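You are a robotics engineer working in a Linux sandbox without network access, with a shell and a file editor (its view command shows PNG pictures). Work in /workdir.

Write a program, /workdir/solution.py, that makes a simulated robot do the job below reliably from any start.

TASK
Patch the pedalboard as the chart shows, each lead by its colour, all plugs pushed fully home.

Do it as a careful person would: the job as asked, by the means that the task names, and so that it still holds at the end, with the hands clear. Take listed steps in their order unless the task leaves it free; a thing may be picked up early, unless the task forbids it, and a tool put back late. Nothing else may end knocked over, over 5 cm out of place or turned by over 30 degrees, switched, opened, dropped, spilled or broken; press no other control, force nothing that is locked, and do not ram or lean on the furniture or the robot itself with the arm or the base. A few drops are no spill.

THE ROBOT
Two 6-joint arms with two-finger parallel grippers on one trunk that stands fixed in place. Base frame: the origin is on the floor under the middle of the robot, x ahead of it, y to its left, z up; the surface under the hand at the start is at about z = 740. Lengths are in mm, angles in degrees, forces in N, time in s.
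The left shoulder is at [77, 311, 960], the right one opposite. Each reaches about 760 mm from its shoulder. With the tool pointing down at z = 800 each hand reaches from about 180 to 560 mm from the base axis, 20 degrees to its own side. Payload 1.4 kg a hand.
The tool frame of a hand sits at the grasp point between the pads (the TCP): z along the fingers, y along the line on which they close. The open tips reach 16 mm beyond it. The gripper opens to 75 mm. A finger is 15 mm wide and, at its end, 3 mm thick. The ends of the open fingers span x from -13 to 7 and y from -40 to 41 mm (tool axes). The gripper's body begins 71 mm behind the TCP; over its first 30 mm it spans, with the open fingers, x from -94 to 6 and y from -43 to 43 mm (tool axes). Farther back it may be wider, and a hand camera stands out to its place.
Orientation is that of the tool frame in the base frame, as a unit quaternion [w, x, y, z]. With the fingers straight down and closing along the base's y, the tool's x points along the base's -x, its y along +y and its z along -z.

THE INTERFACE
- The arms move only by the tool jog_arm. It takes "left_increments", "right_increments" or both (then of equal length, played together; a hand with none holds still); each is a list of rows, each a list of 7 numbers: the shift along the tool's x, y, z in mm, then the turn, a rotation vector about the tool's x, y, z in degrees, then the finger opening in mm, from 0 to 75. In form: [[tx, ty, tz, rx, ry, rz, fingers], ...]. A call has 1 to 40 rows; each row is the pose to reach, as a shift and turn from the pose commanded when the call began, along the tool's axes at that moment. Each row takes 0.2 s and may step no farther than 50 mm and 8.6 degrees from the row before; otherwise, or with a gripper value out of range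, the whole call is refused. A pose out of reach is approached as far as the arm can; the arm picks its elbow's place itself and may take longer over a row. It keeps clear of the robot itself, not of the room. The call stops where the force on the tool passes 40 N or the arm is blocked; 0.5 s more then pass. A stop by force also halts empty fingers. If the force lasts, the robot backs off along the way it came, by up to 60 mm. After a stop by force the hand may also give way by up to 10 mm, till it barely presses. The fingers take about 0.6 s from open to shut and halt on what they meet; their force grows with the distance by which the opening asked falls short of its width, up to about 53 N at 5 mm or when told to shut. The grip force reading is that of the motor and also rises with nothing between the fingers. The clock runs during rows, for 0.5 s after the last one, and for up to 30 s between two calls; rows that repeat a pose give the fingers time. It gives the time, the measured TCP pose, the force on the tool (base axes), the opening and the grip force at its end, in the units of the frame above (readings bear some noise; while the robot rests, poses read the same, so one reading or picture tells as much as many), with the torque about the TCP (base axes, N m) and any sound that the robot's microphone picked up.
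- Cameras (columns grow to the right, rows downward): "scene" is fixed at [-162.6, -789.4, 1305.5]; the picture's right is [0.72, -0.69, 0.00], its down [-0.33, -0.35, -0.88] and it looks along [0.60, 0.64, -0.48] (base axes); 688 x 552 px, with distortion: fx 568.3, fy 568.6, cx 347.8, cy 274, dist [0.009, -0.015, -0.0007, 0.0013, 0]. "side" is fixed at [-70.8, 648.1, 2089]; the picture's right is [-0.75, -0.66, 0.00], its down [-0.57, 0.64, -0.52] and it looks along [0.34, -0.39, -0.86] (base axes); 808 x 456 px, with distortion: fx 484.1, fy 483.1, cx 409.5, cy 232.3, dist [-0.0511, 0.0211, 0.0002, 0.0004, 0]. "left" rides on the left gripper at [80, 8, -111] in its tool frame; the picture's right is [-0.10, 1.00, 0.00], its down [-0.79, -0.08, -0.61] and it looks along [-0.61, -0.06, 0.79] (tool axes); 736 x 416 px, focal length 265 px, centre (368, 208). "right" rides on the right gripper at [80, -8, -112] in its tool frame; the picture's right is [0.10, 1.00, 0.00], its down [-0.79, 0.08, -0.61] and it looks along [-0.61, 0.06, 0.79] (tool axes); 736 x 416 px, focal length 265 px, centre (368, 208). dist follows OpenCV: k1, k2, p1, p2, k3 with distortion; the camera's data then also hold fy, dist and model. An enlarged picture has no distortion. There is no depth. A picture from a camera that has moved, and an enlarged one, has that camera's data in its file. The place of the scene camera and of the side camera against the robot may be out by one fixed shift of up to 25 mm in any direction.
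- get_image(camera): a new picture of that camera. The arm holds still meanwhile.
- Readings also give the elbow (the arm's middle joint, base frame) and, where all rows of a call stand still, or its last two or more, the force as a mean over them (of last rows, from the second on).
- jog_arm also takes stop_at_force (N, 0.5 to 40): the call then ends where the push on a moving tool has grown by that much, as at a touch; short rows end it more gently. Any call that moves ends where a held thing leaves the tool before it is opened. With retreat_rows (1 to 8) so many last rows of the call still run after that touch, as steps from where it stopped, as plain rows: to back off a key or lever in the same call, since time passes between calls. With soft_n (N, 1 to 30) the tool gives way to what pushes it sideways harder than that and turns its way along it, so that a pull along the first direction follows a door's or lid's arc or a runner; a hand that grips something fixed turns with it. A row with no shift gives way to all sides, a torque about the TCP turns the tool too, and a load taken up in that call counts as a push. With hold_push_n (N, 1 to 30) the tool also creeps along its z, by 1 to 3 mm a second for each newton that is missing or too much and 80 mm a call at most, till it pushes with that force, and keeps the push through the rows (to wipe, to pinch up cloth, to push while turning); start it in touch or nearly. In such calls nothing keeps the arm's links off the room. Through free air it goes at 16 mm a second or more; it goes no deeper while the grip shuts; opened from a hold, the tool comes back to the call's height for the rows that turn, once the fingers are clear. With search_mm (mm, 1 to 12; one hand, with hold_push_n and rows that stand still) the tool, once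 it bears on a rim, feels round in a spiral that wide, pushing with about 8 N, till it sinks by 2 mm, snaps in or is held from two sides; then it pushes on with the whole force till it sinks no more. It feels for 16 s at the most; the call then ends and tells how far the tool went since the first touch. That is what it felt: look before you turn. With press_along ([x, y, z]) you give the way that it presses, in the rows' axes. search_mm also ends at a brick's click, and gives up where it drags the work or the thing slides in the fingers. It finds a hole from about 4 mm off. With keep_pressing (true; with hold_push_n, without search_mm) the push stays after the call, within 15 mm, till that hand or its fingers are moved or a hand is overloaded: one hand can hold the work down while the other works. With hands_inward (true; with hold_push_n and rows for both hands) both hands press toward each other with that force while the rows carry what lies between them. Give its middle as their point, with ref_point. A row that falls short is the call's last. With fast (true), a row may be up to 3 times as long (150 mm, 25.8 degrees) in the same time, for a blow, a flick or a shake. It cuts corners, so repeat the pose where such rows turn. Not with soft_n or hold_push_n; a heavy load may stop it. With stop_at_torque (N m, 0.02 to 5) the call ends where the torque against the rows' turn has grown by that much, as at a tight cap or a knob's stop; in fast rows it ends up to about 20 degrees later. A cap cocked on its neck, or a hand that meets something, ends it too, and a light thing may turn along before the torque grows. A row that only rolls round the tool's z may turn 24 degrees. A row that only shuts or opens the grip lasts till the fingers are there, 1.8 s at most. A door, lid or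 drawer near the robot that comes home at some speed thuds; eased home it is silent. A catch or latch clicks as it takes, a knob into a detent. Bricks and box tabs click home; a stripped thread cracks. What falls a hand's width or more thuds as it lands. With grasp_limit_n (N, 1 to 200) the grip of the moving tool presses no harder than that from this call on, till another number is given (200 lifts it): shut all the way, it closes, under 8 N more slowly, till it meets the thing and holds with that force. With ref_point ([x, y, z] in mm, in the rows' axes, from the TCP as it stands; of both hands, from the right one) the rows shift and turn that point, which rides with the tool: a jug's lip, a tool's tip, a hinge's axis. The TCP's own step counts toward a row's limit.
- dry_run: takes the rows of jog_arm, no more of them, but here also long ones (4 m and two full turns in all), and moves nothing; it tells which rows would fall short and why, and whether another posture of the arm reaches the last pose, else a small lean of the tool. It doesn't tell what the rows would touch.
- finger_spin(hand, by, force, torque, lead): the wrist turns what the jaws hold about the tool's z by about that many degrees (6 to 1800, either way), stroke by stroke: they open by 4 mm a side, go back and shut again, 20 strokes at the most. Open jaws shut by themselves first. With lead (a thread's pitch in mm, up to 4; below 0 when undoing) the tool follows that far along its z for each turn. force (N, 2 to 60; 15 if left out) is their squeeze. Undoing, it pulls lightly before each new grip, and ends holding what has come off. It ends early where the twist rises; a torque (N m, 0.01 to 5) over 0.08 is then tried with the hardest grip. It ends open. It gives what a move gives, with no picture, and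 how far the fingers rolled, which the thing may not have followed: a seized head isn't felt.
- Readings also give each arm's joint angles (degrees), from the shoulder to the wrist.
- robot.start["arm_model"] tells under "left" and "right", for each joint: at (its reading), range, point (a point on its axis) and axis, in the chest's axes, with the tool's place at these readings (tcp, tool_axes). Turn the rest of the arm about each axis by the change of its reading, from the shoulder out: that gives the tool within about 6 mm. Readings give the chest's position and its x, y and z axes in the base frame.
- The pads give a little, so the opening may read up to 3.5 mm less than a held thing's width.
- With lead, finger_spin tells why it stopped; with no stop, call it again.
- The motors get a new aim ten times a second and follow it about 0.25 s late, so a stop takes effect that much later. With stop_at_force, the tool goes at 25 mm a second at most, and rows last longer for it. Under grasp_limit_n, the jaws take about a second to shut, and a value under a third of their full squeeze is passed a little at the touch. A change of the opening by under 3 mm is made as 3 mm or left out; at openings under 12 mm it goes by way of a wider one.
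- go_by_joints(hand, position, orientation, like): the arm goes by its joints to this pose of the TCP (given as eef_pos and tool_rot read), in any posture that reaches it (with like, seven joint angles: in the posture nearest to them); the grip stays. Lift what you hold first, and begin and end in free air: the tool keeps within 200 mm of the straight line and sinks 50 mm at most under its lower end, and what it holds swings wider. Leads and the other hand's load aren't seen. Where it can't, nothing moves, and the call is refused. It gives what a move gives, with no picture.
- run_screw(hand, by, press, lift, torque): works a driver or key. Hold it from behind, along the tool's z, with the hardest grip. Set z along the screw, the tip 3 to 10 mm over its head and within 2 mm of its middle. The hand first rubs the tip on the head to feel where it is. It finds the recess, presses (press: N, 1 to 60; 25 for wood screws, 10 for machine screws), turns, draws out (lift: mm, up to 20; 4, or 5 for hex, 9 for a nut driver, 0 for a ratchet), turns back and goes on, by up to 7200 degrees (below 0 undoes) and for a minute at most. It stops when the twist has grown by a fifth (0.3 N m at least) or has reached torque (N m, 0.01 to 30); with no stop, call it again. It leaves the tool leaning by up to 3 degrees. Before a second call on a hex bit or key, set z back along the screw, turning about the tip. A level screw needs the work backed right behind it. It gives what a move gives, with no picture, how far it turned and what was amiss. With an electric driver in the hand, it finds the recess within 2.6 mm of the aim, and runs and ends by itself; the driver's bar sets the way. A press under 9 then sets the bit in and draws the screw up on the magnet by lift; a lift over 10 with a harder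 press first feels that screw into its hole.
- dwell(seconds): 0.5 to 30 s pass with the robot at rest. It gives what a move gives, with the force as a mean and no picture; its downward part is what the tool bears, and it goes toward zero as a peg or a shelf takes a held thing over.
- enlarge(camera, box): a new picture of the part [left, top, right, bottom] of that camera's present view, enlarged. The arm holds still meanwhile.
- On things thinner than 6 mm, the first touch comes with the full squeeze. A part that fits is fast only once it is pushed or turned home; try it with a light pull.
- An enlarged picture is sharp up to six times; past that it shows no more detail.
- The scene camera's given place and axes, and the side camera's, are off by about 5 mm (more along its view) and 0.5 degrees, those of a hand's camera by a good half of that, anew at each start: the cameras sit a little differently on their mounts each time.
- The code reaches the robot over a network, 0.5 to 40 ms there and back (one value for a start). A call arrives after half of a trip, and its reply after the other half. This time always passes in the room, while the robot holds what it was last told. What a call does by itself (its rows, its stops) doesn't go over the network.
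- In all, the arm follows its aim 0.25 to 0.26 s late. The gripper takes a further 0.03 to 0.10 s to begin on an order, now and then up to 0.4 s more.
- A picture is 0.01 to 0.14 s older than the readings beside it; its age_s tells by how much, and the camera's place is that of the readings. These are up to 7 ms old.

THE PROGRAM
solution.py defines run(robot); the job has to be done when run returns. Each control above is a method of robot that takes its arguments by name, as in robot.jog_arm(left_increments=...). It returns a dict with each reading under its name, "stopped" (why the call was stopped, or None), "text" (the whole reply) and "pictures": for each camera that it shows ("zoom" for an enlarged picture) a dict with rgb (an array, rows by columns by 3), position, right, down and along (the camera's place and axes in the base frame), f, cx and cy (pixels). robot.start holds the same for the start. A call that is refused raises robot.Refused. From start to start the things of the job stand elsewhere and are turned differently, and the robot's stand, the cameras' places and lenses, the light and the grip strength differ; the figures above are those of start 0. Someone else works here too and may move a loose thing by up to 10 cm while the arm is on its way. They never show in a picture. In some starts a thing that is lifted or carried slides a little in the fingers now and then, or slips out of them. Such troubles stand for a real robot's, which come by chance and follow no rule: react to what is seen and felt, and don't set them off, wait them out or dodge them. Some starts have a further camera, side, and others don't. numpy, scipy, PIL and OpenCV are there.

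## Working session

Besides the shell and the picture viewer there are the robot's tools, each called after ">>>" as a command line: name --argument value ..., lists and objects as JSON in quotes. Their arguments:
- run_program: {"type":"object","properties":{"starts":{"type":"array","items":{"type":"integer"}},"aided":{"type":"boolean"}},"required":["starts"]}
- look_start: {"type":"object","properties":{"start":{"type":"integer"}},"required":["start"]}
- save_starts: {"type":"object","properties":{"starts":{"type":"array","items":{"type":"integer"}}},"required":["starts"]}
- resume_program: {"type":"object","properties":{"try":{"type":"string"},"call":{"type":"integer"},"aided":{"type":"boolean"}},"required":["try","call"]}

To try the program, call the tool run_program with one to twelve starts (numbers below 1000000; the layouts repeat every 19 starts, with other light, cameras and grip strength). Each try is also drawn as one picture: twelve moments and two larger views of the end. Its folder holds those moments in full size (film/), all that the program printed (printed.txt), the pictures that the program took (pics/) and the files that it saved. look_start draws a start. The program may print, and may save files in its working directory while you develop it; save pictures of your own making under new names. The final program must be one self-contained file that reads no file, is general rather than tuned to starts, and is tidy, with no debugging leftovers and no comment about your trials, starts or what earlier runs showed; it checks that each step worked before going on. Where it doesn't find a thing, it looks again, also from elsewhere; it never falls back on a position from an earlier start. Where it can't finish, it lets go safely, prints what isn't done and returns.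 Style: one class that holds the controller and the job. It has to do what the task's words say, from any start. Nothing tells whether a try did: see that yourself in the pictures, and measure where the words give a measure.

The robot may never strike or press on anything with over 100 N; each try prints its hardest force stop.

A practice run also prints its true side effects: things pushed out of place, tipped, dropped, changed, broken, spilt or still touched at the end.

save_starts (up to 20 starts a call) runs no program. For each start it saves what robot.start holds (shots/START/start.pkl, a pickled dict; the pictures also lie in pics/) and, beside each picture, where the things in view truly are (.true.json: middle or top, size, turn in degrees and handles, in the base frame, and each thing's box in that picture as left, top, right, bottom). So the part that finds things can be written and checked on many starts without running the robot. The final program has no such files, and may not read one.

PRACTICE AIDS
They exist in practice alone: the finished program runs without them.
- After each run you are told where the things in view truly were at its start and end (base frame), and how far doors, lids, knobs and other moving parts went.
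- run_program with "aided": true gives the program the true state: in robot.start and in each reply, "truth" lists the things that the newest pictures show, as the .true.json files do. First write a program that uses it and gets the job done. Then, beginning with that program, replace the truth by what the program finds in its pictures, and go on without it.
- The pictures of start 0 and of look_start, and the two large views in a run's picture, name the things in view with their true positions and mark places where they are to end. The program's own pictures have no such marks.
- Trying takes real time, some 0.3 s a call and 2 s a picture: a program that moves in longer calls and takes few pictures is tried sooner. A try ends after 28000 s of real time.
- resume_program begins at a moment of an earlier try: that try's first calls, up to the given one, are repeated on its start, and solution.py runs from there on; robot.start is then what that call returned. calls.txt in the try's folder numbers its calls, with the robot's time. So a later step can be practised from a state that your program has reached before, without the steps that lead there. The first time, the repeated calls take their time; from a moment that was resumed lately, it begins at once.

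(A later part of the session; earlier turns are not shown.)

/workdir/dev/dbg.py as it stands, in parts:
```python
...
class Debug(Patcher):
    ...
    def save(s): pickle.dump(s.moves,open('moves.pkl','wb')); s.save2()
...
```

```bash
cd /workdir && cat tmp/ver.py; python3 tmp/ver.py <<'E'
230 414 39 440 135 360 -154 403 0 350 -193 387 -58 377 -96 429 96
231 422 13 415 113 434 -186 424 -27 437 -226 428 -87 430 -126 418 73
232 498 36 524 132 446 -157 488 -3 436 -196 472 -61 514 94 462 -99
233 392 48 406 146 363 -150 386 8 358 -190 378 -51 401 107 372 -91
234 446 127 465 225 408 -69 438 88 401 -108 427 29 419 -10 457 186
235 498 308 477 210 435 15 469 171 427 -25 456 112 448 73 490 268
236 400 65 399 165 402 -135 401 25 403 -175 401 -35 400 125 402 -75
237 401 8 385 107 432 -189 407 -31 438 -229 417 -91 392 67 423 -130
238 395 -46 388 54 408 -245 397 -86 411 -285 402 -146 391 14 404 -185
239 396 75 411 173 365 -123 389 35 359 -163 380 -25 374 -64 403 134
E
sed -n 420,947p src/f_job.py
```

```text
import sys,numpy as np
for line in sys.stdin:
    if not line.strip(): continue
    s,*v=line.split(); P=np.array(v,float).reshape(8,2); col='rryyggbb'
    o=np.argsort(-P[:,1]); P=P[o]; order=''.join(col[i] for i in o)
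    c=P.mean(0); u=np.linalg.svd(P-c)[2][0]; u*=np.sign(u[1]); n=np.array([u[1],-u[0]])
    print(s,order=='rbrygbyg',((P-c)@u).round(),((P-c)@n).round(1))
230 True [ 170.  129.   70.   30.  -30.  -69. -130. -170.] [-0.1 -0.3  0.3  0.1  0.   0.4 -0.6  0.1]
231 True [ 170.  130.   70.   30.  -30.  -69. -130. -170.] [-0.3  0.2  0.4 -0.1  0.1 -0.4 -0.2  0.3]
232 True [ 170.  130.   70.   30.  -30.  -70. -130. -170.] [-0.1  0.2 -0.2  0.3 -0.1  0.1 -0.3  0.2]
233 True [ 169.  130.   70.   30.  -30.  -70. -130. -170.] [-0.2  0.4 -0.1 -0.3  0.2  0.  -0.4  0.3]
234 True [ 170.  130.   70.   30.  -30.  -70. -130. -169.] [ 0.3 -0.2  0.2 -0.3  0.1 -0.4 -0.1  0.4]
235 True [ 170.  129.   70.   30.  -30.  -70. -129. -170.] [-0.2  0.4 -0.2  0.2 -0.2  0.2 -0.4  0.2]
236 True [ 170.  130.   70.   30.  -30.  -70. -130. -170.] [-0.2  0.4 -0.3  0.3 -0.3  0.3 -0.4  0.2]
237 True [ 170.  130.   70.   30.  -30.  -70. -130. -170.] [-0.4  0.3 -0.  -0.1  0.4  0.2 -0.  -0.3]
238 True [ 170.  130.   70.   30.  -30.  -70. -130. -170.] [-0.1  0.2  0.2 -0.5  0.5 -0.2 -0.2  0.1]
239 True [ 170.  130.   71.   30.  -31.  -70. -130. -170.] [ 0.7 -1.3  0.7 -0.2 -0.  -0.  -0.   0.1]
            ends = np.vstack([self.footprint(end, way, range(-20, 51, 10), (0, 12, 24)),
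                              self.footprint(touch, way, range(0, 131, 10), (0, 15, 30))])
            if min(end[0], x) < 235 or max(abs(touch[1]), abs(end[1])) > 620 or self.headroom(ends - RADIUS * UP, 8) < 0:
                continue
            outer = max(side * self.on_board(np.array([touch, end]))[:, 1])
            cost = (100 * self.crowding(ends, colour) + abs(outer - 360) / 60 + abs(slant + 10) / 20
                    + 40 * self.crowding(self.footprint(touch, way, range(130, 320, 10), (0, 20, 40)), colour)
                    + max(0, 340 - x) / 40 + max(0, 280 - end[0]) / 25)
            options.append((cost, touch, way))
        for touch, way in cheapest(options)[:60]:
            poses = self.laying_path(arm, touch, way)
            if poses:
                self.trace("lay", touch=touch, way=heading(way))
                if not self.carry(arm, poses, 18):
                    break
                self.lying[colour][:] = 0
                self.last_seen[colour] = [touch + 210 * way, touch + 60 * way, touch + 340 * way]
                self.release(arm, 40)
                return True
        return False

    def hoisting_path(self, arm, touch, way):
        """Poses, or None for those out of reach, that raise the lead till its other plug hangs over a spot, 95 mm behind this one."""
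        start, poses = self.held_plug(arm), []
        for rise in (120, 220, 300):
            spots = (start.place + (touch - start.place) * share * [1, 1, 0] + rise * UP for share in np.arange(0, 1.1, 0.2))
            poses.append(next(filter(None, (self.nearest_holding(arm, spot, start.way) for spot in spots)), None))
        return poses + [self.nearest_holding(arm, touch + 95 * way + 348 * UP, way)]

    def laying_path(self, arm, touch, way):
        """Poses that hoist the lead, touch its other plug down, and lay the cable along a way."""
        top = self.nearest_holding(arm, touch + 95 * way + 348 * UP, way)
        if top is None:
            return None
        poses = self.hoisting_path(arm, touch, unit((top[1] @ arm.held.way) * [1, 1, 0]))
        poses += [self.nearest_holding(arm, touch + out * way + rise * UP, way)
                  for out, rise in ((190, 300), (270, 235), (325, 160), (355, 83), (355, 28))]
        if any(pose is None for pose in poses):
            return None
        last = unit((poses[-1][1] @ arm.held.way) * [1, 1, 0])
        poses.append(self.pose_holding(arm.held, touch + 340 * way + 5 * UP, last))
        bulges_away = last @ way > 0.6 and last @ self.inward() > -0.68
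        return poses if bulges_away and self.hand_fits(arm, *poses[-1], 40) and self.through(arm, poses) else None

    def trail_lead(self, arm, jack, other):
        """Keeps a lead's other plug from being pushed under a patched lead when the held one is taken to its jack.

        The lead is hoisted, and lowered toward the jack so that the other plug lands in the open and trails behind.
        """
        colour, goal, options = arm.held.colour, self.from_board(JACKS[jack] + [-25 - TIP, 0, 55]), []
        if np.linalg.norm((other.place - goal)[:2]) > 220 or not self.crowding(np.linspace(other.place, goal, 8), colour):
            return
        for side, yaw in product((-1, 1), range(65, 126, 15)):
            out = toward(self.state[-1] + side * yaw)
            touch = np.r_[goal[:2], TABLE + RADIUS] + 300 * out
            if self.in_the_open(touch - 60 * out, out) and touch[0] > 250:
                cost = 100 * self.crowding(self.footprint(touch, out, range(-110, 11, 10), (0, 15, 30)), colour) + abs(yaw - 95) / 15
                options.append((cost + 2 * (side * (JACKS[sum(self.chart[colour]) - jack, 1] - JACKS[jack, 1]) < 0), touch))
        for touch, in cheapest(options):
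            poses, top = self.hoisting_path(arm, touch, self.inward()), touch + 95 * self.inward()
            poses += [self.nearest_holding(arm, np.r_[(top + share * (goal - top))[:2], TABLE + height], self.inward())
                      for share, height in ((0.35, 305), (0.65, 240), (0.88, 165), (1, 102))]
            if all(poses) and self.through(arm, poses):
                self.trace("trail", touch=touch, goal=goal)
                self.carry(arm, poses, 18)
                self.last_seen[colour] = [touch + 0.2 * (goal - touch)]
                return

    def open_jacks(self, colour):
        return [jack for jack in self.chart[colour] if jack not in self.plugged]

    def anchor(self, colour):
        """Where a lead's cable leaves its plug in a jack, or would do so midway between its jacks; in the board's frame."""
        jacks = [jack for jack in self.chart[colour] if jack in self.plugged] or list(self.chart[colour])
        return JACKS[jacks].mean(0) + [BOOT - COLLAR, 0, 0]

    def resting_spots(self, colour):
        """Places and ways, the best first, in which the loose plug of a lead can wait in the open."""
        anchor, options = self.anchor(colour), []
        for x, y, side, yaw in product(range(-130, 91, 20), range(90, 241, 30), (-1, 1), range(10, 161, 20)):
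            place, way = self.from_board([anchor[0] + x, anchor[1] + side * y, RADIUS]), toward(self.state[-1] + side * yaw)
            if np.hypot(x, y) < 235 and self.in_the_open(place, way):
                cost = (80 * self.crowding(self.footprint(place, way, range(-30, 51, 8), (0, 8, 16)), colour) + max(0, x + 20) / 40
                        + abs(yaw - 0.25 * y) / 15 + abs(y - 170) / 60 + max(0, 275 - place[0]) / 15 + 2 * self.tried_near(colour, place))
                options.append((cost, place, way))
        return cheapest(options)

    def staging_spots(self, arm):
        """The resting spots that the held plug can be put in; first those from which it can be plugged in, even if it springs round."""
        colour, spots = arm.held.colour, []
        for place, way in self.resting_spots(colour):
            pose = self.pose_holding(arm.held, place, way)
            if len(spots) < 50 and self.hand_fits(arm, *pose, 40) and self.joints_for(arm, *pose, 2) is not None:
                spots.append((place, way))
        for springs, (place, way) in product(((0, -18, 18), (0, -8, 8), (0,), ()), spots):
            sprung = (Record(colour=colour, place=place, way=turn(spring * UP) @ way, free=True, covered=False) for spring in springs)
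            if all(self.plan_plugging([plug], self.open_jacks(colour)) for plug in sprung):
                self.trace("stage", place=place, way=heading(way), springs=springs)
                yield place, way

    def cable_grasp(self, colour, plugs):
        """Looks for where a hand can take a lead by its cable, close behind a loose plug if one shows.

        Returns the arm, the place, the tool's axes and about how much cable lies between there and the plug; or None.
        """
        anchor, options = self.from_board(self.anchor(colour)), []
        known = [plug.place for plug in plugs] or GROUND[self.lying[colour] > 0.5]
        arm, view, maps = self.survey(np.median(known, 0) if len(known) else anchor - 70 * self.inward())
        ends = self.loose_plugs(view, maps, colour)
        raised = [anchor, on_level(view, project(view, anchor), TABLE)] if len(self.open_jacks(colour)) < 2 else []
        for place, way in stretches(GROUND[self.lying[colour] > 0.5]):
            if (place[0] < 225 or any(np.linalg.norm(place - end.place) < 34 for end in ends)
                    or any(np.linalg.norm((place - point)[:2]) < 70 for point in raised)):
                continue
            loose = min((np.linalg.norm(end.place - place) + 60 * (1 - unit(end.place - place) @ end.way) for end in ends),
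                        default=max(40, 290 - np.linalg.norm(place - anchor)))
            cost = (60 * self.clutter(self.footprint(place, way, range(-10, 11, 2), range(9, 20, 2)), TINTS)
                    + 60 * self.clutter(self.footprint(place, way, range(-10, 11, 2), range(0, 9, 2)), set(TINTS) - {colour})
                    + loose / 20 + 3 * self.tried_near(colour, place) + max(0, 250 - place[0]) / 15
                    + bool(raised) * max(0, 150 - np.linalg.norm(place - anchor)) / 8)
            for arm, sense, skew, lean in product(self.arms.values(), (-1, 1), (0, -35, 35), (12, 30, -8)):
                axes = tool_axes(heading(sense * way) + skew, lean)
                options.append((cost + abs(lean - 12) / 20 + abs(skew) / 20 + abs(wrap(yaw_of(axes) - self.bearing(arm, place))) / 60
                                + np.linalg.norm(((place + anchor) / 2 - arm.points[0])[:2]) / 60, arm, place, axes, loose))
        for arm, place, axes, loose in cheapest(options):
            tool = place - 2 * UP - axes @ [6, 0, 16]
            if (self.hand_fits(arm, tool, axes, 30) and all(self.joints_for(arm, tool + rise * UP, axes, 5) is not None for rise in (0, 60))
                    and self.can_get_to(arm, tool, axes)):
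                return arm, place, axes, loose
        return None

    def tug(self, colour, plugs):
        """Takes a lead by its cable and lays its loose end in the open; tells whether there was a way to try."""
        grasp = self.cable_grasp(colour, plugs)
        if grasp is None:
            return False
        arm, place, axes, loose = grasp
        self.reached_for[colour].append(place)
        self.trace("tug", hand=arm.hand, place=place, yaw=yaw_of(axes), loose=loose)
        self.grip(arm, 34)
        tips = 2 * UP + axes @ [6, 0, 16]
        for rise, doubt in ((60, 45), (20, 18)):
            if not self.travel(arm, place - tips + rise * UP, axes):
                return True
            view, near = self.look_at(arm, place, 110), GROUND[np.linalg.norm(GROUND - place, axis=-1) < doubt]
            cable = near[sample(colour_maps(view)[colour], project(view, near)[None])[0] > 0.6]
            options = [(np.linalg.norm(middle - place) + 20 * abs(way @ axes[:, 1]), middle) for middle, way in stretches(cable)
                       if abs(way @ axes[:, 1]) < 0.8 and self.hand_fits(arm, middle - tips, axes, 30)]
            if not options:
                return True
            place, = cheapest(options)[0]
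        for rise in (0, 15, 30):  # a stiff cable may arch clear of the table
            self.grip(arm, 34)
            self.follow(arm, self.line(arm, place - tips + rise * UP, axes, 8) or [arm.q], 8, learn=False)
            self.grip(arm, 0)
            self.trace("tugging", w=self.width(arm), rise=rise)
            if self.width(arm) > 1.5:
                break
        if 1.5 < self.width(arm) < 6:
            self.drag(arm, colour, place + rise * UP, loose)
        self.release(arm, 40)
        self.find_board(arm)
        return True

    def drag(self, arm, colour, start, loose):
        """Lifts a cable that is held about loose mm from its plug, which draws that in, and lowers it toward a resting spot."""
        anchor, (tool, axes) = self.from_board(self.anchor(colour)), self.pose(arm)
        tied = len(self.open_jacks(colour)) < 2
        leash = max(np.linalg.norm(start - anchor), 270 - 1.3 * loose) if tied else 500
        lift = min(loose + 70, leash)
        for spot, _ in self.resting_spots(colour)[::4]:
            out = unit((spot - anchor) * [1, 1, 0])
            points = [start + 0.7 * lift * UP, (anchor - 45 * self.inward() + 15 * out if tied else start) + lift * UP,
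                      spot + 30 * out + (lift - 20) * UP, spot - min(loose, 60) * out + 15 * UP]
            points = [anchor + unit(point - anchor) * min(np.linalg.norm(point - anchor), leash) for point in points]
            yaws = [self.bearing(arm, point) + share * wrap(yaw_of(axes) - self.bearing(arm, start))
                    for point, share in zip(points, (0.9, 0.8, 0.7, 0.7))]
            poses = [self.eased(arm, point + tool - start, turn((yaw - yaw_of(axes)) * UP) @ axes) for point, yaw in zip(points, yaws)]
            if np.linalg.norm(spot - start) > 70 and self.hand_fits(arm, *poses[-1], 40) and self.through(arm, poses):
                slack = np.r_[(anchor - 50 * self.inward() + 45 * out)[:2], TABLE + 60] if tied else start + 15 * UP
                any(self.tow(arm, way, 10) for way in (poses, [(slack + tool - start, poses[1][1])], [(tool + 15 * UP, axes)]))
                self.lying[colour][:] = 0
                self.last_seen[colour] = [(spot + anchor) / 2 - 40 * self.inward(), start]
                return

    # ------------------------------------------------------------ the jacks

    def before_jack(self, held, jack, gap, rise=0.0):
        """The tool's pose with the pin's tip that far in front of a jack."""
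        return self.pose_holding(held, self.from_board(JACKS[jack] + [-gap - TIP, 0, rise]), self.inward())

    def plan_plugging(self, plugs, jacks):
        """Arms, plugs, leans and jacks for plugging in at once, the best first."""
        options = []
        for plug, arm, lean in product(plugs, self.arms.values(), (24, 18, 30, 37, 14)):
            if not (plug.free and self.can_grasp(arm, plug, 1, lean)):
                continue
            place, axes = self.grasp_pose(plug, 1, lean)
            held = Record(place=(plug.place - place) @ axes, way=plug.way @ axes, sense=1)
            others = [other.place for other in plugs if other is not plug]
            for jack in jacks:
                poses = [self.before_jack(held, jack, gap, rise) for gap, rise in ((20, 55), (12, 0), (-DEPTH - 12, 0))]
                if any(self.joints_for(arm, *pose, 2.5) is None for pose in poses):
                    continue
< truncated lines 222-288 >
..., jack)[0] > 7 and np.linalg.norm(self.tip_offset(arm, jack)[1:]) < 5

    def plug_in(self, arm, jack):
        """Takes the held plug to a jack and pushes it in, or else puts it down again."""
        there = False
        for _ in range(4):
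            there = self.holds(arm) and (there or self.bring(arm, jack)) and self.aim(arm, jack)
            if there and self.insert(arm, jack):
                self.plugged[jack] = CATCH
                self.snapped.discard(jack)
                return self.drive_home(arm, jack)
            if self.holds(arm) and np.linalg.norm(self.tip_offset(arm, jack)) < 20:
                self.carry(arm, [self.before_jack(arm.held, jack, 12)], 6)
        self.set_down(arm)
        self.find_board(arm)

    def inspect(self, arm, jack):
        """Looks at a jack from where the hand is, and notes how far its plug stands out; tells whether it saw the plug."""
        view = self.look_at(arm, self.from_board(JACKS[jack] - [20, 0, 0]), 110)
        hidden = self.own_fingers(arm, view, 0.5)
        view = self.sight_board(arm, view) or self.in_board(arm, view)
        fit = max((fit_plug(view, plug_in_jack(jack, self.colour_for(jack), gap), [4, 1, 0.5, 2, 2], hidden)
                   for gap in (0, 4, 8, 11, 14, 18, 22)), key=lambda fit: fit.share)
        self.trace("inspect", jack=jack, gap=JACKS[jack, 0] - COLLAR - fit.place[0], share=fit.share, place=fit.place - JACKS[jack], way=fit.way, view=view, plug=fit)
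        if fit.share > 0.35:
            self.plugged[jack] = JACKS[jack, 0] - COLLAR - fit.place[0]
        return fit.share > 0.35

    def check_jacks(self, jacks):
        """Looks at the jacks of one pedal from above, and from other sides for a plug that it misses."""
        y, missed, views = JACKS[jacks, 1].mean(), list(jacks), 0
        for x, aside, yaw, lean in ((-105, 0, 0, 12), (-90, 35, -20, 25), (-90, -35, 20, 25)):
            place = self.from_board([x, y + aside, 118])
            arm = self.take_turn(self.nearer_arm(place).hand)
            self.grip(arm, 75)
            if self.travel(arm, place, tool_axes(self.state[-1] + yaw, lean)) and self.resight_board(arm):
                missed, views = [jack for jack in missed if not self.inspect(arm, jack)], views + 1
            if not set(missed) & set(self.plugged):
                return
        for jack in missed if views else ():
            self.plugged.pop(jack, None)

    # ------------------------------------------------------------ pushing home

    def is_home(self, jack):
        """Whether a plug looks flush with its jack, or nearly so and was heard to snap in."""
        return self.plugged.get(jack, DEPTH) < (3.0 if jack in self.snapped else 0.4)

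    def can_press(self, arm, pose, point, force):
        """Whether the arm reaches a pose from above, and its joints have the room to press with a force there."""
        q = self.joints_for(arm, *pose, 1)
        if q is None or self.joints_for(arm, pose[0] + 45 * UP, pose[1], 1) is None:
            return False
        order = q + yield_of(arm, q, point, force)
        place, axes = forward(arm, order)
        return (min(*(order - arm.limits[:, 0]), *(arm.limits[:, 1] - order), order[2] - 15, off_stand(place + axes @ arm.eye) / 4) > 3
                and np.linalg.norm(place - pose[0]) < MOST_LEAD and abs(order[1] - q[1]) < 10)

    def other_arm(self, arm):
        return next(other for other in self.arms.values() if other is not arm)

    def holds_for(self, arm, jack):
        """Poses, the best first, with the shut fingertips on a bare part of a pedal beside a jack, and the force to hold it with."""
        options = [(SIDE[arm.hand] * (y - JACKS[jack, 1]) / 10 - newtons + lean / 100 + abs(away) / 20, y, newtons, lean, away)
                   for y, newtons, lean, away in product(BARE_SPOTS, (24, 19, 14), (0, 10, 20, 30, 38), (0, 30))
                   if SIDE[arm.hand] * (y - JACKS[jack, 1]) > 95]
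        for _, y, newtons, lean, away in sorted(options):
            spot = np.array([8, y, BOXES[0][1][2]])
            axes = tool_axes(self.bearing(arm, self.from_board(spot)) + SIDE[arm.hand] * away, lean)
            force = -newtons * (UP + 0.4 * self.inward())
            if self.can_press(arm, (self.from_board(spot) - axes @ FINGERTIPS, axes), FINGERTIPS, force):
                yield Record(spot=spot, axes=axes, force=force)

    def over_hold(self, hold, rise):
        return self.from_board(hold.spot) - hold.axes @ FINGERTIPS + rise * UP, hold.axes

    def can_assist(self, helper, hold, arm):
        """Whether a hand can get to a hold and press there while the other one pushes its plug, without the arms meeting."""
        q = self.joints_for(helper, *self.over_hold(hold, 0))
        stages = [q + yield_of(helper, q, FINGERTIPS, force) for force in (0 * UP, hold.force * UP, hold.force)]
        pushes = [arm.order] + self.firm_push(arm, *SHOVES[-1])
        pairs = [(stage, push) for stage in stages for push in pushes]
        if not self.rehearse((helper, [stages[0] - [0, 25, 0, 0, 0, 0]] + [stage for stage, _ in pairs]),
                             (arm, [arm.order] + [push for _, push in pairs])):
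            return False
        return self.route(helper, *self.over_hold(hold, 45)) is not None

    def hold_board(self, helper, arm, jack):
        """Sets a hand's fingertips on a pedal; returns the force with which they can keep the board from sliding, or None."""
        hold = next((hold for hold in self.holds_for(helper, jack) if self.can_assist(helper, hold, arm)), None)
        if hold is None or not self.travel(helper, *self.over_hold(hold, 45)):
            return None
        self.grip(helper, 0)
        self.sight_board(helper, self.look(helper))
        self.trace("holding", hand=helper.hand, spot=hold.spot, yaw=yaw_of(hold.axes), slope=slope_of(hold.axes[:, 2]), force=hold.force)
        if not self.pass_through(helper, [self.over_hold(hold, rise) for rise in (22, 1)], 7):
            return None
        touch = self.shaken(helper, self.pressing(helper, FINGERTIPS, -5 * UP, -2 * UP), 1.0)
        return hold.force if self.sweep((helper, touch), pace=15) else None

    def drive_home(self, arm, jack):
        """Pushes the held plug past the jack's catch while the other hand holds the board, lets go and looks."""
        helper, home = self.other_arm(arm), self.before_jack(arm.held, jack, -DEPTH)
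        if self.hand_fits(arm, *home, 20) and self.can_press(arm, home, arm.held.place, 23 * self.inward()):
            force = self.hold_board(helper, arm, jack)
            if force is not None:
                self.shove(arm, helper, jack, force)
                self.sweep((helper, self.shaken(helper, helper.q, 1.0)))
                self.move(helper, self.pose(helper)[0] + 45 * UP, pace=12)
        self.release(arm, 27)
        self.doubt_board(3)
        if not (self.resight_board(arm) and self.inspect(arm, jack)):
            self.check_jacks([jack])

    def firm_push(self, arm, newtons, extra):
        """Orders that push the held plug along the jacks, with a shake that works it through the joints' friction."""
        way = self.inward()
        firm = self.pressing(arm, arm.held.place, newtons * way, way)
        firm[3] += extra * np.sign(firm[3] - arm.q[3])
        return [firm, *(firm + arm.friction * SHAKE * [1, 1, 1, 0.5, 0.5, 0.5]), firm]

    def shove(self, arm, helper, jack, hold):
        """Gives ever firmer pushes, eased off each time, until the plug snaps in or the board gives way."""
        self.push(arm, 8)
        for newtons, extra in SHOVES:
            light, push = self.pressing(arm, arm.held.place, 8 * self.inward(), self.inward()), self.firm_push(arm, newtons, extra)
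            rest, down, back = (self.pressing(helper, FINGERTIPS, force) for force in (-6 * UP, hold * UP, hold))
            self.sweep((arm, [light] + push + [light]), (helper, [down] + [back] * len(push) + [rest]))
            self.trace("shove", n=newtons + extra, heard=self.heard, off=self.tip_offset(arm, jack), jack=jack, helper=self.on_board(self.pose(helper)[0]))
            if "snap" in self.heard:
                self.snapped.add(jack)
            if "snap" in self.heard or self.tip_offset(arm, jack)[0] - 8 * FLEX > DEPTH + 3:
                break
        self.push(arm, 0)

    def pushing_pose(self, jack, lean, step=0.0):
        """The tool's pose for taking hold of the plug in a jack, moved inward by step."""
        axes = tool_axes(self.state[-1], lean)
        return self.from_board(plug_in_jack(jack, None, self.plugged[jack] + 3 - step).place) - axes @ [0, 0, 8], axes

    def pushing_leans(self, arm, jack):
        """The leans, the best first, at which the arm can push hard on the plug in a jack; a flat hand pushes hardest."""
        leans = (52, 46, 40, 34, 28, 22, 16) if self.setbacks[jack] > 1 else (40, 46, 34, 28, 22, 16)
        return [lean for lean in leans if all(self.can_press(arm, self.pushing_pose(jack, lean, step), np.array([0, 0, 8]),
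                                                             24 * self.inward()) for step in (0, self.plugged[jack]))]

    def push_home(self, jack):
        """Takes hold again of a plug that is not home, and pushes it."""
        self.setbacks[jack] += 1
        arms = [arm for arm in self.arms.values() if self.pushing_leans(arm, jack) and any(self.holds_for(self.other_arm(arm), jack))]
        if not arms:
            return
        arms.sort(key=lambda arm: -SIDE[arm.hand] * JACKS[jack, 1])
        arm = arms[(self.setbacks[jack] - 1) % len(arms)]
        lean = next((lean for lean in self.pushing_leans(arm, jack) if self.can_get_to(arm, *self.pushing_pose(jack, lean, -4))), None)
        self.trace("pushing", hand=arm.hand, lean=lean)
        if lean is None:
            return
        self.grip(arm, 27)
        for rise, tolerance in ((45, 9), (16, 1.2), (0, 0.8)):
            place, axes = self.pushing_pose(jack, lean)
            if not (self.travel if rise > 20 else self.move)(arm, place + rise * UP, axes):
                return
            self.settle(arm, place + rise * UP, axes, tolerance, self.inward())
            if rise and not self.resight_board(arm) or rise > 20 and self.inspect(arm, jack) and self.is_home(jack):
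                return
        self.grip(arm, 0)
        place, axes = self.pose(arm)
        barrel = self.from_board(plug_in_jack(jack, None, self.plugged[jack]).place)
        arm.held = Record(colour=self.colour_for(jack), place=(barrel - place) @ axes * [1, 0, 1], way=self.inward() @ axes, sense=1)
        if self.holds(arm):
            self.drive_home(arm, jack)
        else:
            self.release(arm, 27)
            self.check_jacks([jack])

    # ------------------------------------------------------------ the job

    def patch(self, colour, waiting):
        """Plugs in both ends of a lead; a waiting lead that lies on top of it goes first."""
        for _ in range(16):
            proud = [jack for jack in self.chart[colour] if jack in self.plugged and not self.is_home(jack) and self.setbacks[jack] < 3]
            if proud:
                self.push_home(proud[0])
                continue
            jacks = self.open_jacks(colour)
            if not jacks:
                return
            plugs, over = self.locate(colour, len(jacks))
            first = [other for other in waiting if other in over]
            if first:
                waiting.remove(first[0])
                self.patch(first[0], waiting)
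            elif not (self.advance(plugs, jacks, choosy=True) or self.tug(colour, plugs) or self.advance(plugs, jacks, choosy=False)):
                return

    def advance(self, plugs, jacks, choosy):
        """Plugs one of these plugs in, or lays it ready for that; tells whether there was a way to try.

        A choosy try leaves alone a plug that has been reached for in vain: once if it is covered, else four times.
        A lead is laid anew first if its plugs were missed twice where they lie, or if both pins face away from the board,
        as its free end would then swing to the robot's stand.
        """
        misses = [self.tried_near(plug.colour, plug.place) for plug in plugs]
        for plug, count in zip(plugs, misses):
            plug.free = not choosy or count < (1 if plug.covered else 4)
        averted = len(plugs) == 2 and (plugs[0].way + plugs[1].way) @ self.inward() < -0.2 and self.setbacks[plugs[0].colour] < 4
        steps = (self.restage, self.take_to_jack) if averted or min(misses, default=0) > 1 else (self.take_to_jack, self.restage)
        return any(step(plugs, jacks) for step in steps)

    def take_to_jack(self, plugs, jacks):
        """Picks up one of a lead's loose plugs and plugs it in; tells whether there was a way to try."""
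        for arm, plug, lean, jack in self.plan_plugging(plugs, jacks):
            if self.can_get_to(arm, *self.grasp_pose(plug, 1, lean)):
                self.trace("plan", hand=arm.hand, colour=plug.colour, lean=lean, jack=jack)
                if self.pick(arm, plug, 1, lean):
                    beyond = 2 * JACKS[sum(self.chart[plug.colour]) - jack, 1] - JACKS[jack, 1]
                    self.lying[plug.colour][:] = 0
                    self.last_seen[plug.colour] = [self.from_board([-170, beyond, 0]), plug.place]
                    for other in plugs:
                        if other is not plug:
                            self.trail_lead(arm, jack, other)
                    self.plug_in(arm, jack)
                return True
        return False

    def undone(self):
        return [jack for jack in range(len(JACKS)) if not self.is_home(jack)]

    def work(self):
        """Does the job; returns what is left undone."""
        if not any(self.find_board(self.take_turn(hand)) for hand in HANDS):
            return ["no lead is patched, as the pedalboard was not found"]
        for hand in HANDS:
            self.calibrate(self.take_turn(hand))
        if not self.read_chart():
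            return ["no lead is patched, as the chart could not be read"]
        for _ in range(3):
            waiting = sorted(self.chart, key=lambda colour: -np.ptp(JACKS[list(self.chart[colour]), 1]))
            while waiting:
                self.patch(waiting.pop(0), waiting)
            for jack in range(0, len(JACKS), 2):
                self.check_jacks([jack, jack + 1])
            if not self.undone():
                break
            for jack in self.undone():
                self.setbacks[jack] = 0
        return [f"the {self.colour_for(jack)} plug is not {'home in' if jack in self.plugged else 'in'} {JACK_NAMES[jack]}"
                for jack in self.undone()]

    def run(self):
        missing = self.work()
        for arm in self.arms.values():
            self.park(arm)
        print("Not done: " + "; ".join(missing) + "." if missing else "All four leads are patched and their plugs are home.")

    def trace(self, tag, **data):
        pass
```

View /workdir/runs/069_start235/film.png

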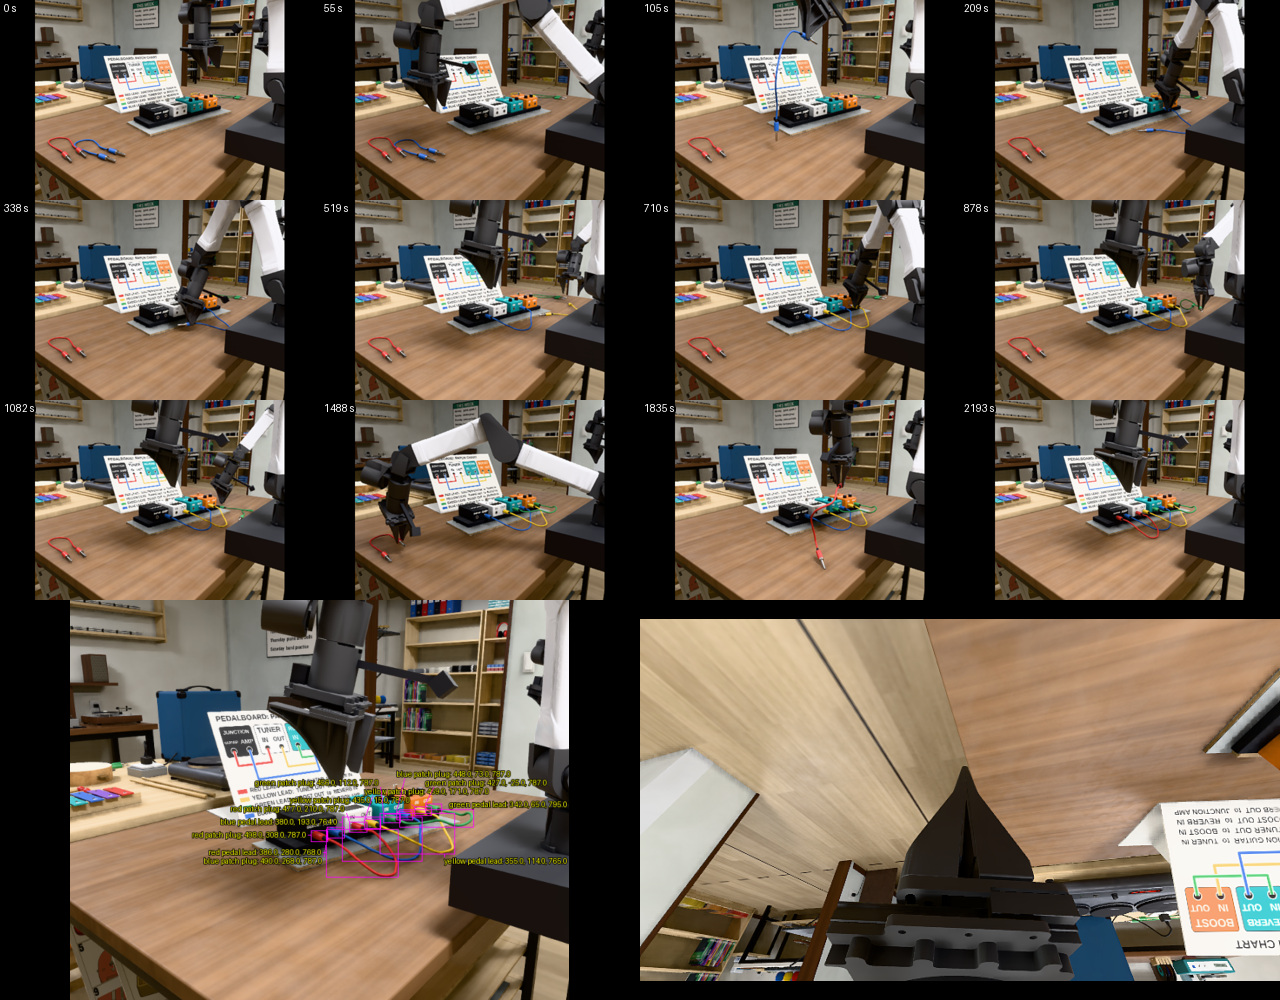

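```bash
cd /workdir && ls runs/069_start239 runs/069_start239/film | head -50; ls runs/069_start239/pics | wc -l; ls runs/069_start239/pics | tail -20; grep -n -i "snap" runs/069_start239/calls.txt | head -20; tail -5 runs/069_start239/calls.txt | cut -c1-300; sed -n 640,712p src/f_job.py; grep -n "CATCH\|DEPTH\|COLLAR\|^TIP\|BOOT" src/b_board.py src/c_plug.py | head
```

```text
runs/069_start239:
calls.txt
film
film.png
pics
printed.txt
solution.py

runs/069_start239/film:
00_0s.png
01_58s.png
02_105s.png
03_187s.png
04_294s.png
05_452s.png
06_654s.png
07_808s.png
08_1001s.png
09_1299s.png
10_1596s.png
11_1930s.png
522
920_right.json
920_right.png
921_zoom.json
921_zoom.png
927_right.json
927_right.png
928_zoom.json
928_zoom.png
958_left.json
958_left.png
979_right.json
979_right.png
980_zoom.json
980_zoom.png
989_right.json
989_right.png
990_zoom.json
990_zoom.png
999_zoom.json
999_zoom.png
2235 1923.4 s dry_run
2236 1925.2 s jog_arm
2237 1925.2 s dry_run
2238 1925.3 s dry_run
2239 1929.8 s jog_arm
        plug = self.held_plug(arm)
        return self.on_board(plug.place + TIP * plug.way) - JACKS[jack]

    def bring(self, arm, jack):
        """Carries the held plug to a point above and before its jack, and sees how the board and the plug stand."""
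        return (self.raise_plug(arm) and self.carry(arm, [self.before_jack(arm.held, jack, 25, 55)]) and self.resight_board(arm)
                and self.check_hold(arm, self.look_at(arm, self.held_plug(arm).place, 90)))

    def aim(self, arm, jack):
        """Brings the pin's tip to the mouth of a jack, looking at both on the way."""
        if self.tip_offset(arm, jack)[2] > 20 and not self.carry(arm, [self.before_jack(arm.held, jack, 20, 45)], 10):
            return False
        for gap, tolerance in ((12, 1.5), (4, 0.8), (4, 0.5), (4, 0.5)):
            tip, goal = arm.held.place + TIP * arm.held.way, self.before_jack(arm.held, jack, gap)
            if np.linalg.norm(self.tip_offset(arm, jack) + [gap, 0, 0]) > 6 and not self.carry(arm, [goal], 10):
                return False
            self.settle(arm, *goal, tolerance, self.inward(), tip)
            if not (self.holds(arm) and self.resight_board(arm)):
                return False
            view = self.look_at(arm, self.held_plug(arm).place + 25 * self.inward(), 110)
            if not self.check_hold(arm, view):
                return False
            self.sight_board(arm, view)
            offset = self.tip_offset(arm, jack)
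            self.trace("aim", gap=gap, off=offset, way=self.held_plug(arm).way @ self.board_frame()[1])
            if gap < 5 and np.linalg.norm(offset[1:]) < 0.9:
                break
        return np.linalg.norm(offset[1:]) < 3

    def push(self, arm, newtons):
        """Presses the held plug lightly along the jacks, wherever it has got to."""
        order = self.pressing(arm, arm.held.place, newtons * self.inward(), 1.5 * self.inward() * np.sign(newtons))
        return self.sweep((arm, self.shaken(arm, order, 1.2, 0.7)))

    def insert(self, arm, jack):
        """Slides the aimed plug in as far as the jack's catch; tells whether it is well inside."""
        for depth in (-1, 2, 6):
            goal = self.joints_for(arm, *self.before_jack(arm.held, jack, -depth), -2.0)
            if goal is None or not self.follow(arm, [goal], 8):
                return False
            self.trace("enter", off=self.tip_offset(arm, jack), jack=jack)
            if self.tip_offset(arm, jack)[0] < depth - 3.5:
                break
        for newtons in (3, 5, 7, 8, 9, 10, 11, 11):
            self.push(arm, newtons)
            depth = self.tip_offset(arm, jack)[0] - FLEX * newtons
            self.trace("push", n=newtons, depth=depth, off=self.tip_offset(arm, jack))
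            if not 3 < depth < DEPTH - CATCH - 3.5:
                break
        self.push(arm, 0)
        return self.tip_offset(arm, jack)[0] > 7 and np.linalg.norm(self.tip_offset(arm, jack)[1:]) < 5

    def plug_in(self, arm, jack):
        """Takes the held plug to a jack and pushes it in, or else puts it down again."""
        there = False
        for _ in range(4):
            there = self.holds(arm) and (there or self.bring(arm, jack)) and self.aim(arm, jack)
            if there and self.insert(arm, jack):
                self.plugged[jack] = CATCH
                self.snapped.discard(jack)
                return self.drive_home(arm, jack)
            if self.holds(arm) and np.linalg.norm(self.tip_offset(arm, jack)) < 20:
                self.carry(arm, [self.before_jack(arm.held, jack, 12)], 6)
        self.set_down(arm)
        self.find_board(arm)

    def inspect(self, arm, jack):
        """Looks at a jack from where the hand is, and notes how far its plug stands out; tells whether it saw the plug."""
        view = self.look_at(arm, self.from_board(JACKS[jack] - [20, 0, 0]), 110)
        hidden = self.own_fingers(arm, view, 0.5)
        view = self.sight_board(arm, view) or self.in_board(arm, view)
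        fit = max((fit_plug(view, plug_in_jack(jack, self.colour_for(jack), gap), [4, 1, 0.5, 2, 2], hidden)
                   for gap in (0, 4, 8, 11, 14, 18, 22)), key=lambda fit: fit.share)
src/c_plug.py:6:BOOT, REAR, FRONT, COLLAR, TIP = -24.0, -14.1, 12.8, 17.8, 46.4  # along its axis
src/c_plug.py:7:RADIUS, FILLET, BOOT_RADIUS = 7.07, 2.0, 4.34
src/c_plug.py:8:DEPTH = TIP - COLLAR
src/c_plug.py:9:CATCH = 11.0  # how far a plug stands out at the jack's catch
src/c_plug.py:65:        parts.append((REAR * plug.way + BOOT_RADIUS * boot, np.cross(plug.way, boot), -boot))
src/c_plug.py:159:    return Record(colour=colour, place=JACKS[jack] - [COLLAR + gap, 0, 0], way=np.array([1.0, 0, 0]), up=UP)
src/c_plug.py:166:           for along, radius in ((BOOT, 5), (REAR, 9), (COLLAR, 9), (length, 4.5))]
```

```bash
cd /workdir && ls runs/069_start239/pics/*.png | sed 's/.*\///' | sort -n | tail -24 | tr '\n' ' '; python3 - <<'E'
from PIL import Image
import glob,os
fs=sorted(glob.glob('runs/069_start239/pics/*zoom.png'),key=lambda f:int(os.path.basename(f).split('_')[0]))[-8:]
ims=[Image.open(f) for f in fs]
print([ (os.path.basename(f),i.size) for f,i in zip(fs,ims)])
w,h=ims[0].size
S=Image.new('RGB',(w*2,h*2))
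for k,i in enumerate(ims[:4]): S.paste(i,((k%2)*w,(k//2)*h))
S.save('tmp/v.jpg',quality=92)
E
```

```text
2202_left.png 2203_zoom.png 2204_zoom.png 2212_right.png 2213_zoom.png 2214_zoom.png 2223_left.png 2224_zoom.png 2228_left.png 2243_right.png 2269_left.png 2270_zoom.png 2278_left.png 2279_zoom.png 2280_zoom.png 2284_left.png 2285_zoom.png 2286_zoom.png 2290_left.png 2291_zoom.png 2292_zoom.png 2300_right.png 2301_zoom.png 2302_zoom.png [('2279_zoom.png', (736, 416)), ('2280_zoom.png', (736, 416)), ('2285_zoom.png', (736, 416)), ('2286_zoom.png', (736, 416)), ('2291_zoom.png', (736, 416)), ('2292_zoom.png', (736, 416)), ('2301_zoom.png', (736, 416)), ('2302_zoom.png', (736, 416))]
```

View /workdir/tmp/v.jpg

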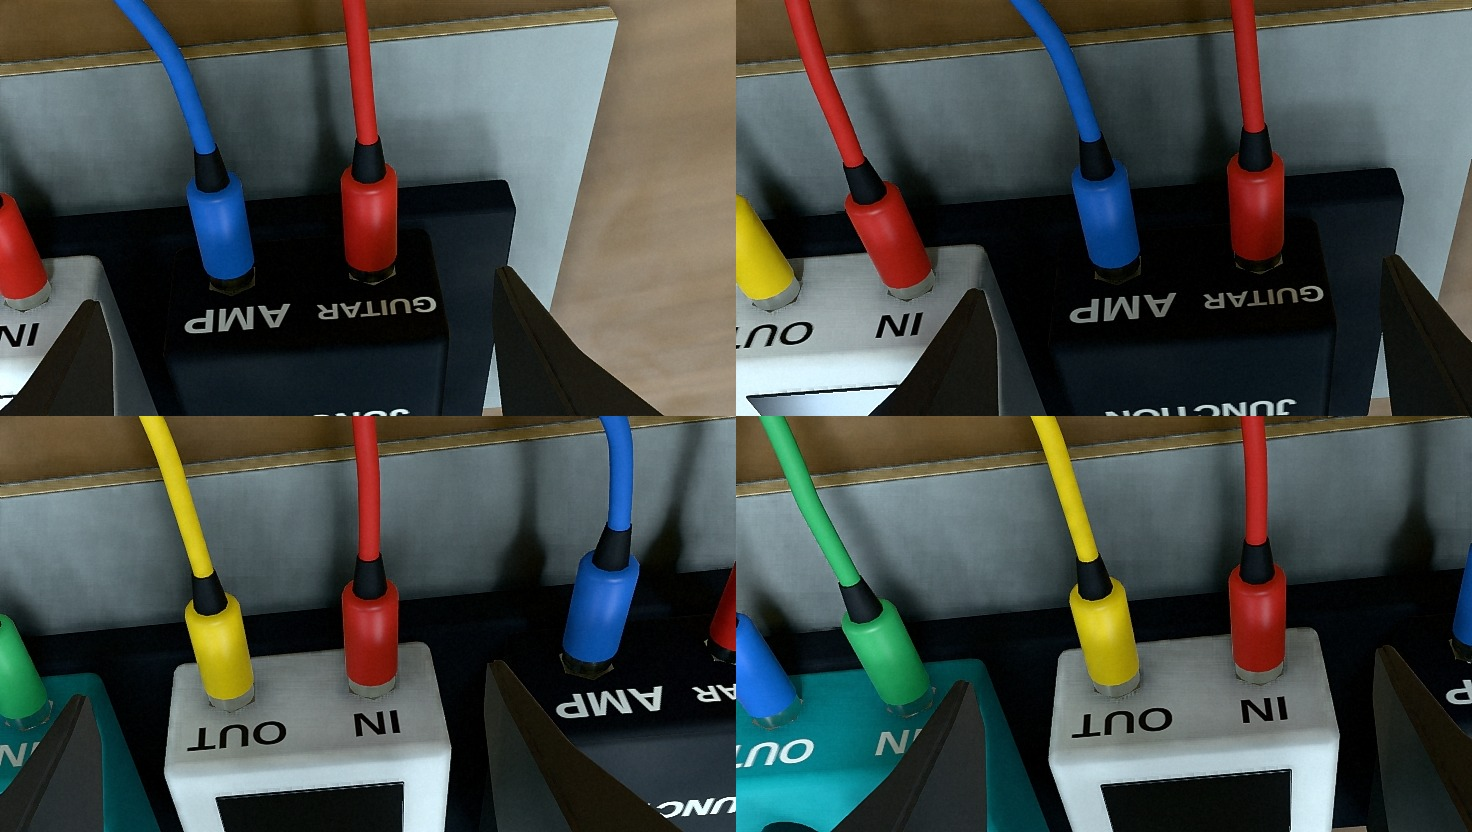

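```bash
cd /workdir && cat dev/dbg.py; ls runs | tail -60 | tr '\n' ' '; grep -h "inspect" runs/068_start187/log.txt | tail -12 | cut -c1-260
```

```text
import pickle, time, glob, os
class Debug(Patcher):
    def __init__(s,robot):
        s.tr=[]; s.moves=[]; s.out=open('log.txt','w'); s.truth=robot.start.get('truth'); s.calls=0
        super().__init__(s.proxy(robot))
    def say(s,*a):
        with np.printoptions(precision=2,suppress=True,linewidth=220): print(f'[{s.calls}]',*a,file=s.out,flush=True)
    def trace(s,tag,**d):
        d2={k:(Record(**{a:b for a,b in vars(v).items() if a!='rgb'}) if isinstance(v,Record) else v) for k,v in d.items()}
        s.tr.append(dict(tag=tag,call=s.calls,t=s.reading['t'],truth=s.truth,state=s.state.copy(),arms={h:dict(q=a.q.copy(),order=a.order.copy(),play=a.play.copy(),friction=a.friction.copy(),eye=a.eye.copy(),gaze=a.gaze.copy(),w=s.width(a),pose=s.pose(a)) for h,a in s.arms.items()},**d2))
        with np.printoptions(precision=2,suppress=True,linewidth=220):
            s.say(tag,' '.join(f'{k}={round(float(v),2) if isinstance(v,(float,np.floating)) else v}' for k,v in d.items() if not isinstance(v,Record) and not k.startswith('_')))
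        if tag in ('inspect','aim'): s.say('   TRUE',s.true_gap(d.get('jack',getattr(s,'jack',0))))
    def plug_in(s,arm,jack): s.jack=jack; s.snap('plug_in',hand=arm.hand,jack=jack); return super().plug_in(arm,jack)
    def true_gap(s,jack):
        T=s.truth or []
        b=[t for t in T if t['name']=='pedalboard']
        if not b: return None
        b=b[0]; R=turn([0,0,b['yaw']+90]); out=[]
        for t in T:
            if 'patch plug' in t['name']:
                l=(np.array(t['centre'])-[b['centre'][0],b['centre'][1],740])@R-JACKS[jack]
                if np.linalg.norm(l)<70 and abs(l[1])<15: out.append((l.round(1),t.get('tilt'),t.get('yaw')))
        return b['centre'],b['yaw'],out
    def look(s,arm,*a,**k):
        v=super().look(arm,*a,**k); s.trace('look',hand=arm.hand,view=v); return v
    def send(s,*tracks):
        ok=super().send(*tracks)
        for arm,orders in tracks:
            s.moves.append(dict(hand=arm.hand,call=s.calls,order=np.array(orders[-1]),q=arm.q.copy(),F=s.force(arm),M=np.array(s.reading[arm.hand+'_torque']),ok=ok,t=s.reading['t'],pose=s.pose(arm),w=s.width(arm),text=s.reading['text']))
        odd=[l for l in s.reading['text'].split('\n') if not l.startswith(('left_','right_','chest','t:','left joints','right joints','stops so','stopped in'))]
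        if odd: s.say('NOTE',odd)
        return ok
    def push_home(s,jack): s.jack=jack; s.snap('push_home',jack=jack); return super().push_home(jack)
    def locate(s,colour,count): s.snap('locate',colour=colour); return super().locate(colour,count)
    def snap(s,tag='',**extra):
        d={k:v for k,v in vars(s).items() if k not in ('robot','out','tr','moves')}
        def strip(o):
            if isinstance(o,Record):
                if hasattr(o,'view'): o.view=None
                for v in vars(o).values(): strip(v)
        for a in s.arms.values(): strip(a)
        d['reading']={k:v for k,v in d['reading'].items() if k!='pictures'}
        d['extra']=extra
        pickle.dump(d,open(f'snap_{s.calls}.pkl','wb')); s.say('SNAP',tag,{k:v for k,v in extra.items() if not isinstance(v,Record)})
    @classmethod
    def resume(cls,robot,run,call):
        s=cls.__new__(cls); vars(s).update(pickle.load(open(f'/workdir/runs/{run}/snap_{call}.pkl','rb')))
        s.tr=[]; s.moves=[]; s.out=open('log.txt','w'); s.robot=s.proxy(robot); return s
    def proxy(s,robot):
        class Proxy:
            start=robot.start; Refused=robot.Refused
            def __getattr__(p,name):
                def f(**k):
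                    s.calls+=1
                    if s.calls>getattr(s,'cap',1e9): raise RuntimeError('call cap')
                    r=getattr(robot,name)(**k)
                    if r.get('truth') is not None: s.truth=r['truth']
                    return r
                return f
        return Proxy()
    def save(s): pickle.dump(s.moves,open('moves.pkl','wb')); s.save2()
    def save2(s): pickle.dump(s.tr,open('trace.pkl','wb'))
    def drive_home(s,arm,jack): s.jack=jack; s.snap('drive_home',hand=arm.hand,jack=jack); return super().drive_home(arm,jack)
    def force(s,arm): return np.array(s.reading[arm.hand+'_contact_force'])
    @classmethod
    def adopt(cls,robot,start,plugged):
        class R:
            Refused=robot.Refused
            def __getattr__(p,n): return getattr(robot,n)
        r=R(); r.start=pickle.load(open(f'/workdir/shots/{start}/start.pkl','rb'))
        s=cls(r); s.note(s.robot.dwell(seconds=.5))
        for a in s.arms.values(): s.relax(a); a.opening=float(np.clip(s.width(a),0,75))
        s.chart={'red':(0,2),'yellow':(3,6),'green':(4,7),'blue':(1,5)}
        any(s.find_board(s.take_turn(h)) for h in HANDS)
        s.plugged={j:-.4 for j in plugged}; s.snapped=set(plugged)
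        for h in HANDS: s.calibrate(s.take_turn(h))
        return s
055_start105 055_start106 055_start107 055_start108 055_start111 057_start105 058_start105 059_start116 059_start117 059_start118 059_start124 059_start126 059_start129 059_start130 059_start143 060_start150 060_start151 060_start152 060_start153 060_start154 060_start155 060_start156 060_start157 060_start158 060_start159 061_start160 061_start161 061_start162 061_start163 061_start164 061_start165 061_start166 061_start167 061_start168 061_start169 063_start168 064_start162 065_start168 066_start162 067_start162 068_start170 068_start172 068_start175 068_start178 068_start181 068_start182 068_start187 068_start200 068_start206 068_start225 069_start230 069_start231 069_start232 069_start233 069_start234 069_start235 069_start236 069_start237 069_start238 069_start239 [1968] inspect jack=2 gap=-0.49 share=0.6 place=[-17.31  -0.5    0.01] way=[1.   0.01 0.01]
[2068] inspect jack=0 gap=12.08 share=0.6 place=[-29.88  -0.46   0.02] way=[ 1.   -0.01  0.03]
[2078] inspect jack=0 gap=12.3 share=0.67 place=[-30.1   -0.36   0.08] way=[ 1.   -0.    0.03]
[2130] inspect jack=0 gap=-0.44 share=0.53 place=[-17.36  -0.53   0.19] way=[1.   0.01 0.03]
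[2139] inspect jack=0 gap=-0.48 share=0.6 place=[-17.32  -0.65   0.08] way=[1.   0.   0.03]
[2140] inspect jack=1 gap=-0.34 share=0.6 place=[-17.46  -0.3    0.11] way=[1.   0.02 0.04]
[2145] inspect jack=2 gap=-0.62 share=0.67 place=[-17.18   0.03   0.03] way=[ 1.   -0.    0.01]
[2146] inspect jack=3 gap=-0.48 share=0.66 place=[-17.32  -0.42   0.05] way=[1.   0.02 0.01]
[2155] inspect jack=4 gap=-0.84 share=0.51 place=[-16.96  -0.12   0.03] way=[ 1.   -0.01  0.01]
[2156] inspect jack=5 gap=-0.34 share=0.64 place=[-17.46   0.43   0.02] way=[ 1.   -0.    0.03]
[2161] inspect jack=6 gap=-0.36 share=0.59 place=[-17.44   0.36  -0.01] way=[ 1.   -0.01  0.03]
[2162] inspect jack=7 gap=-0.22 share=0.66 place=[-17.58   0.42  -0.  ] way=[ 1.   -0.01  0.01]
```

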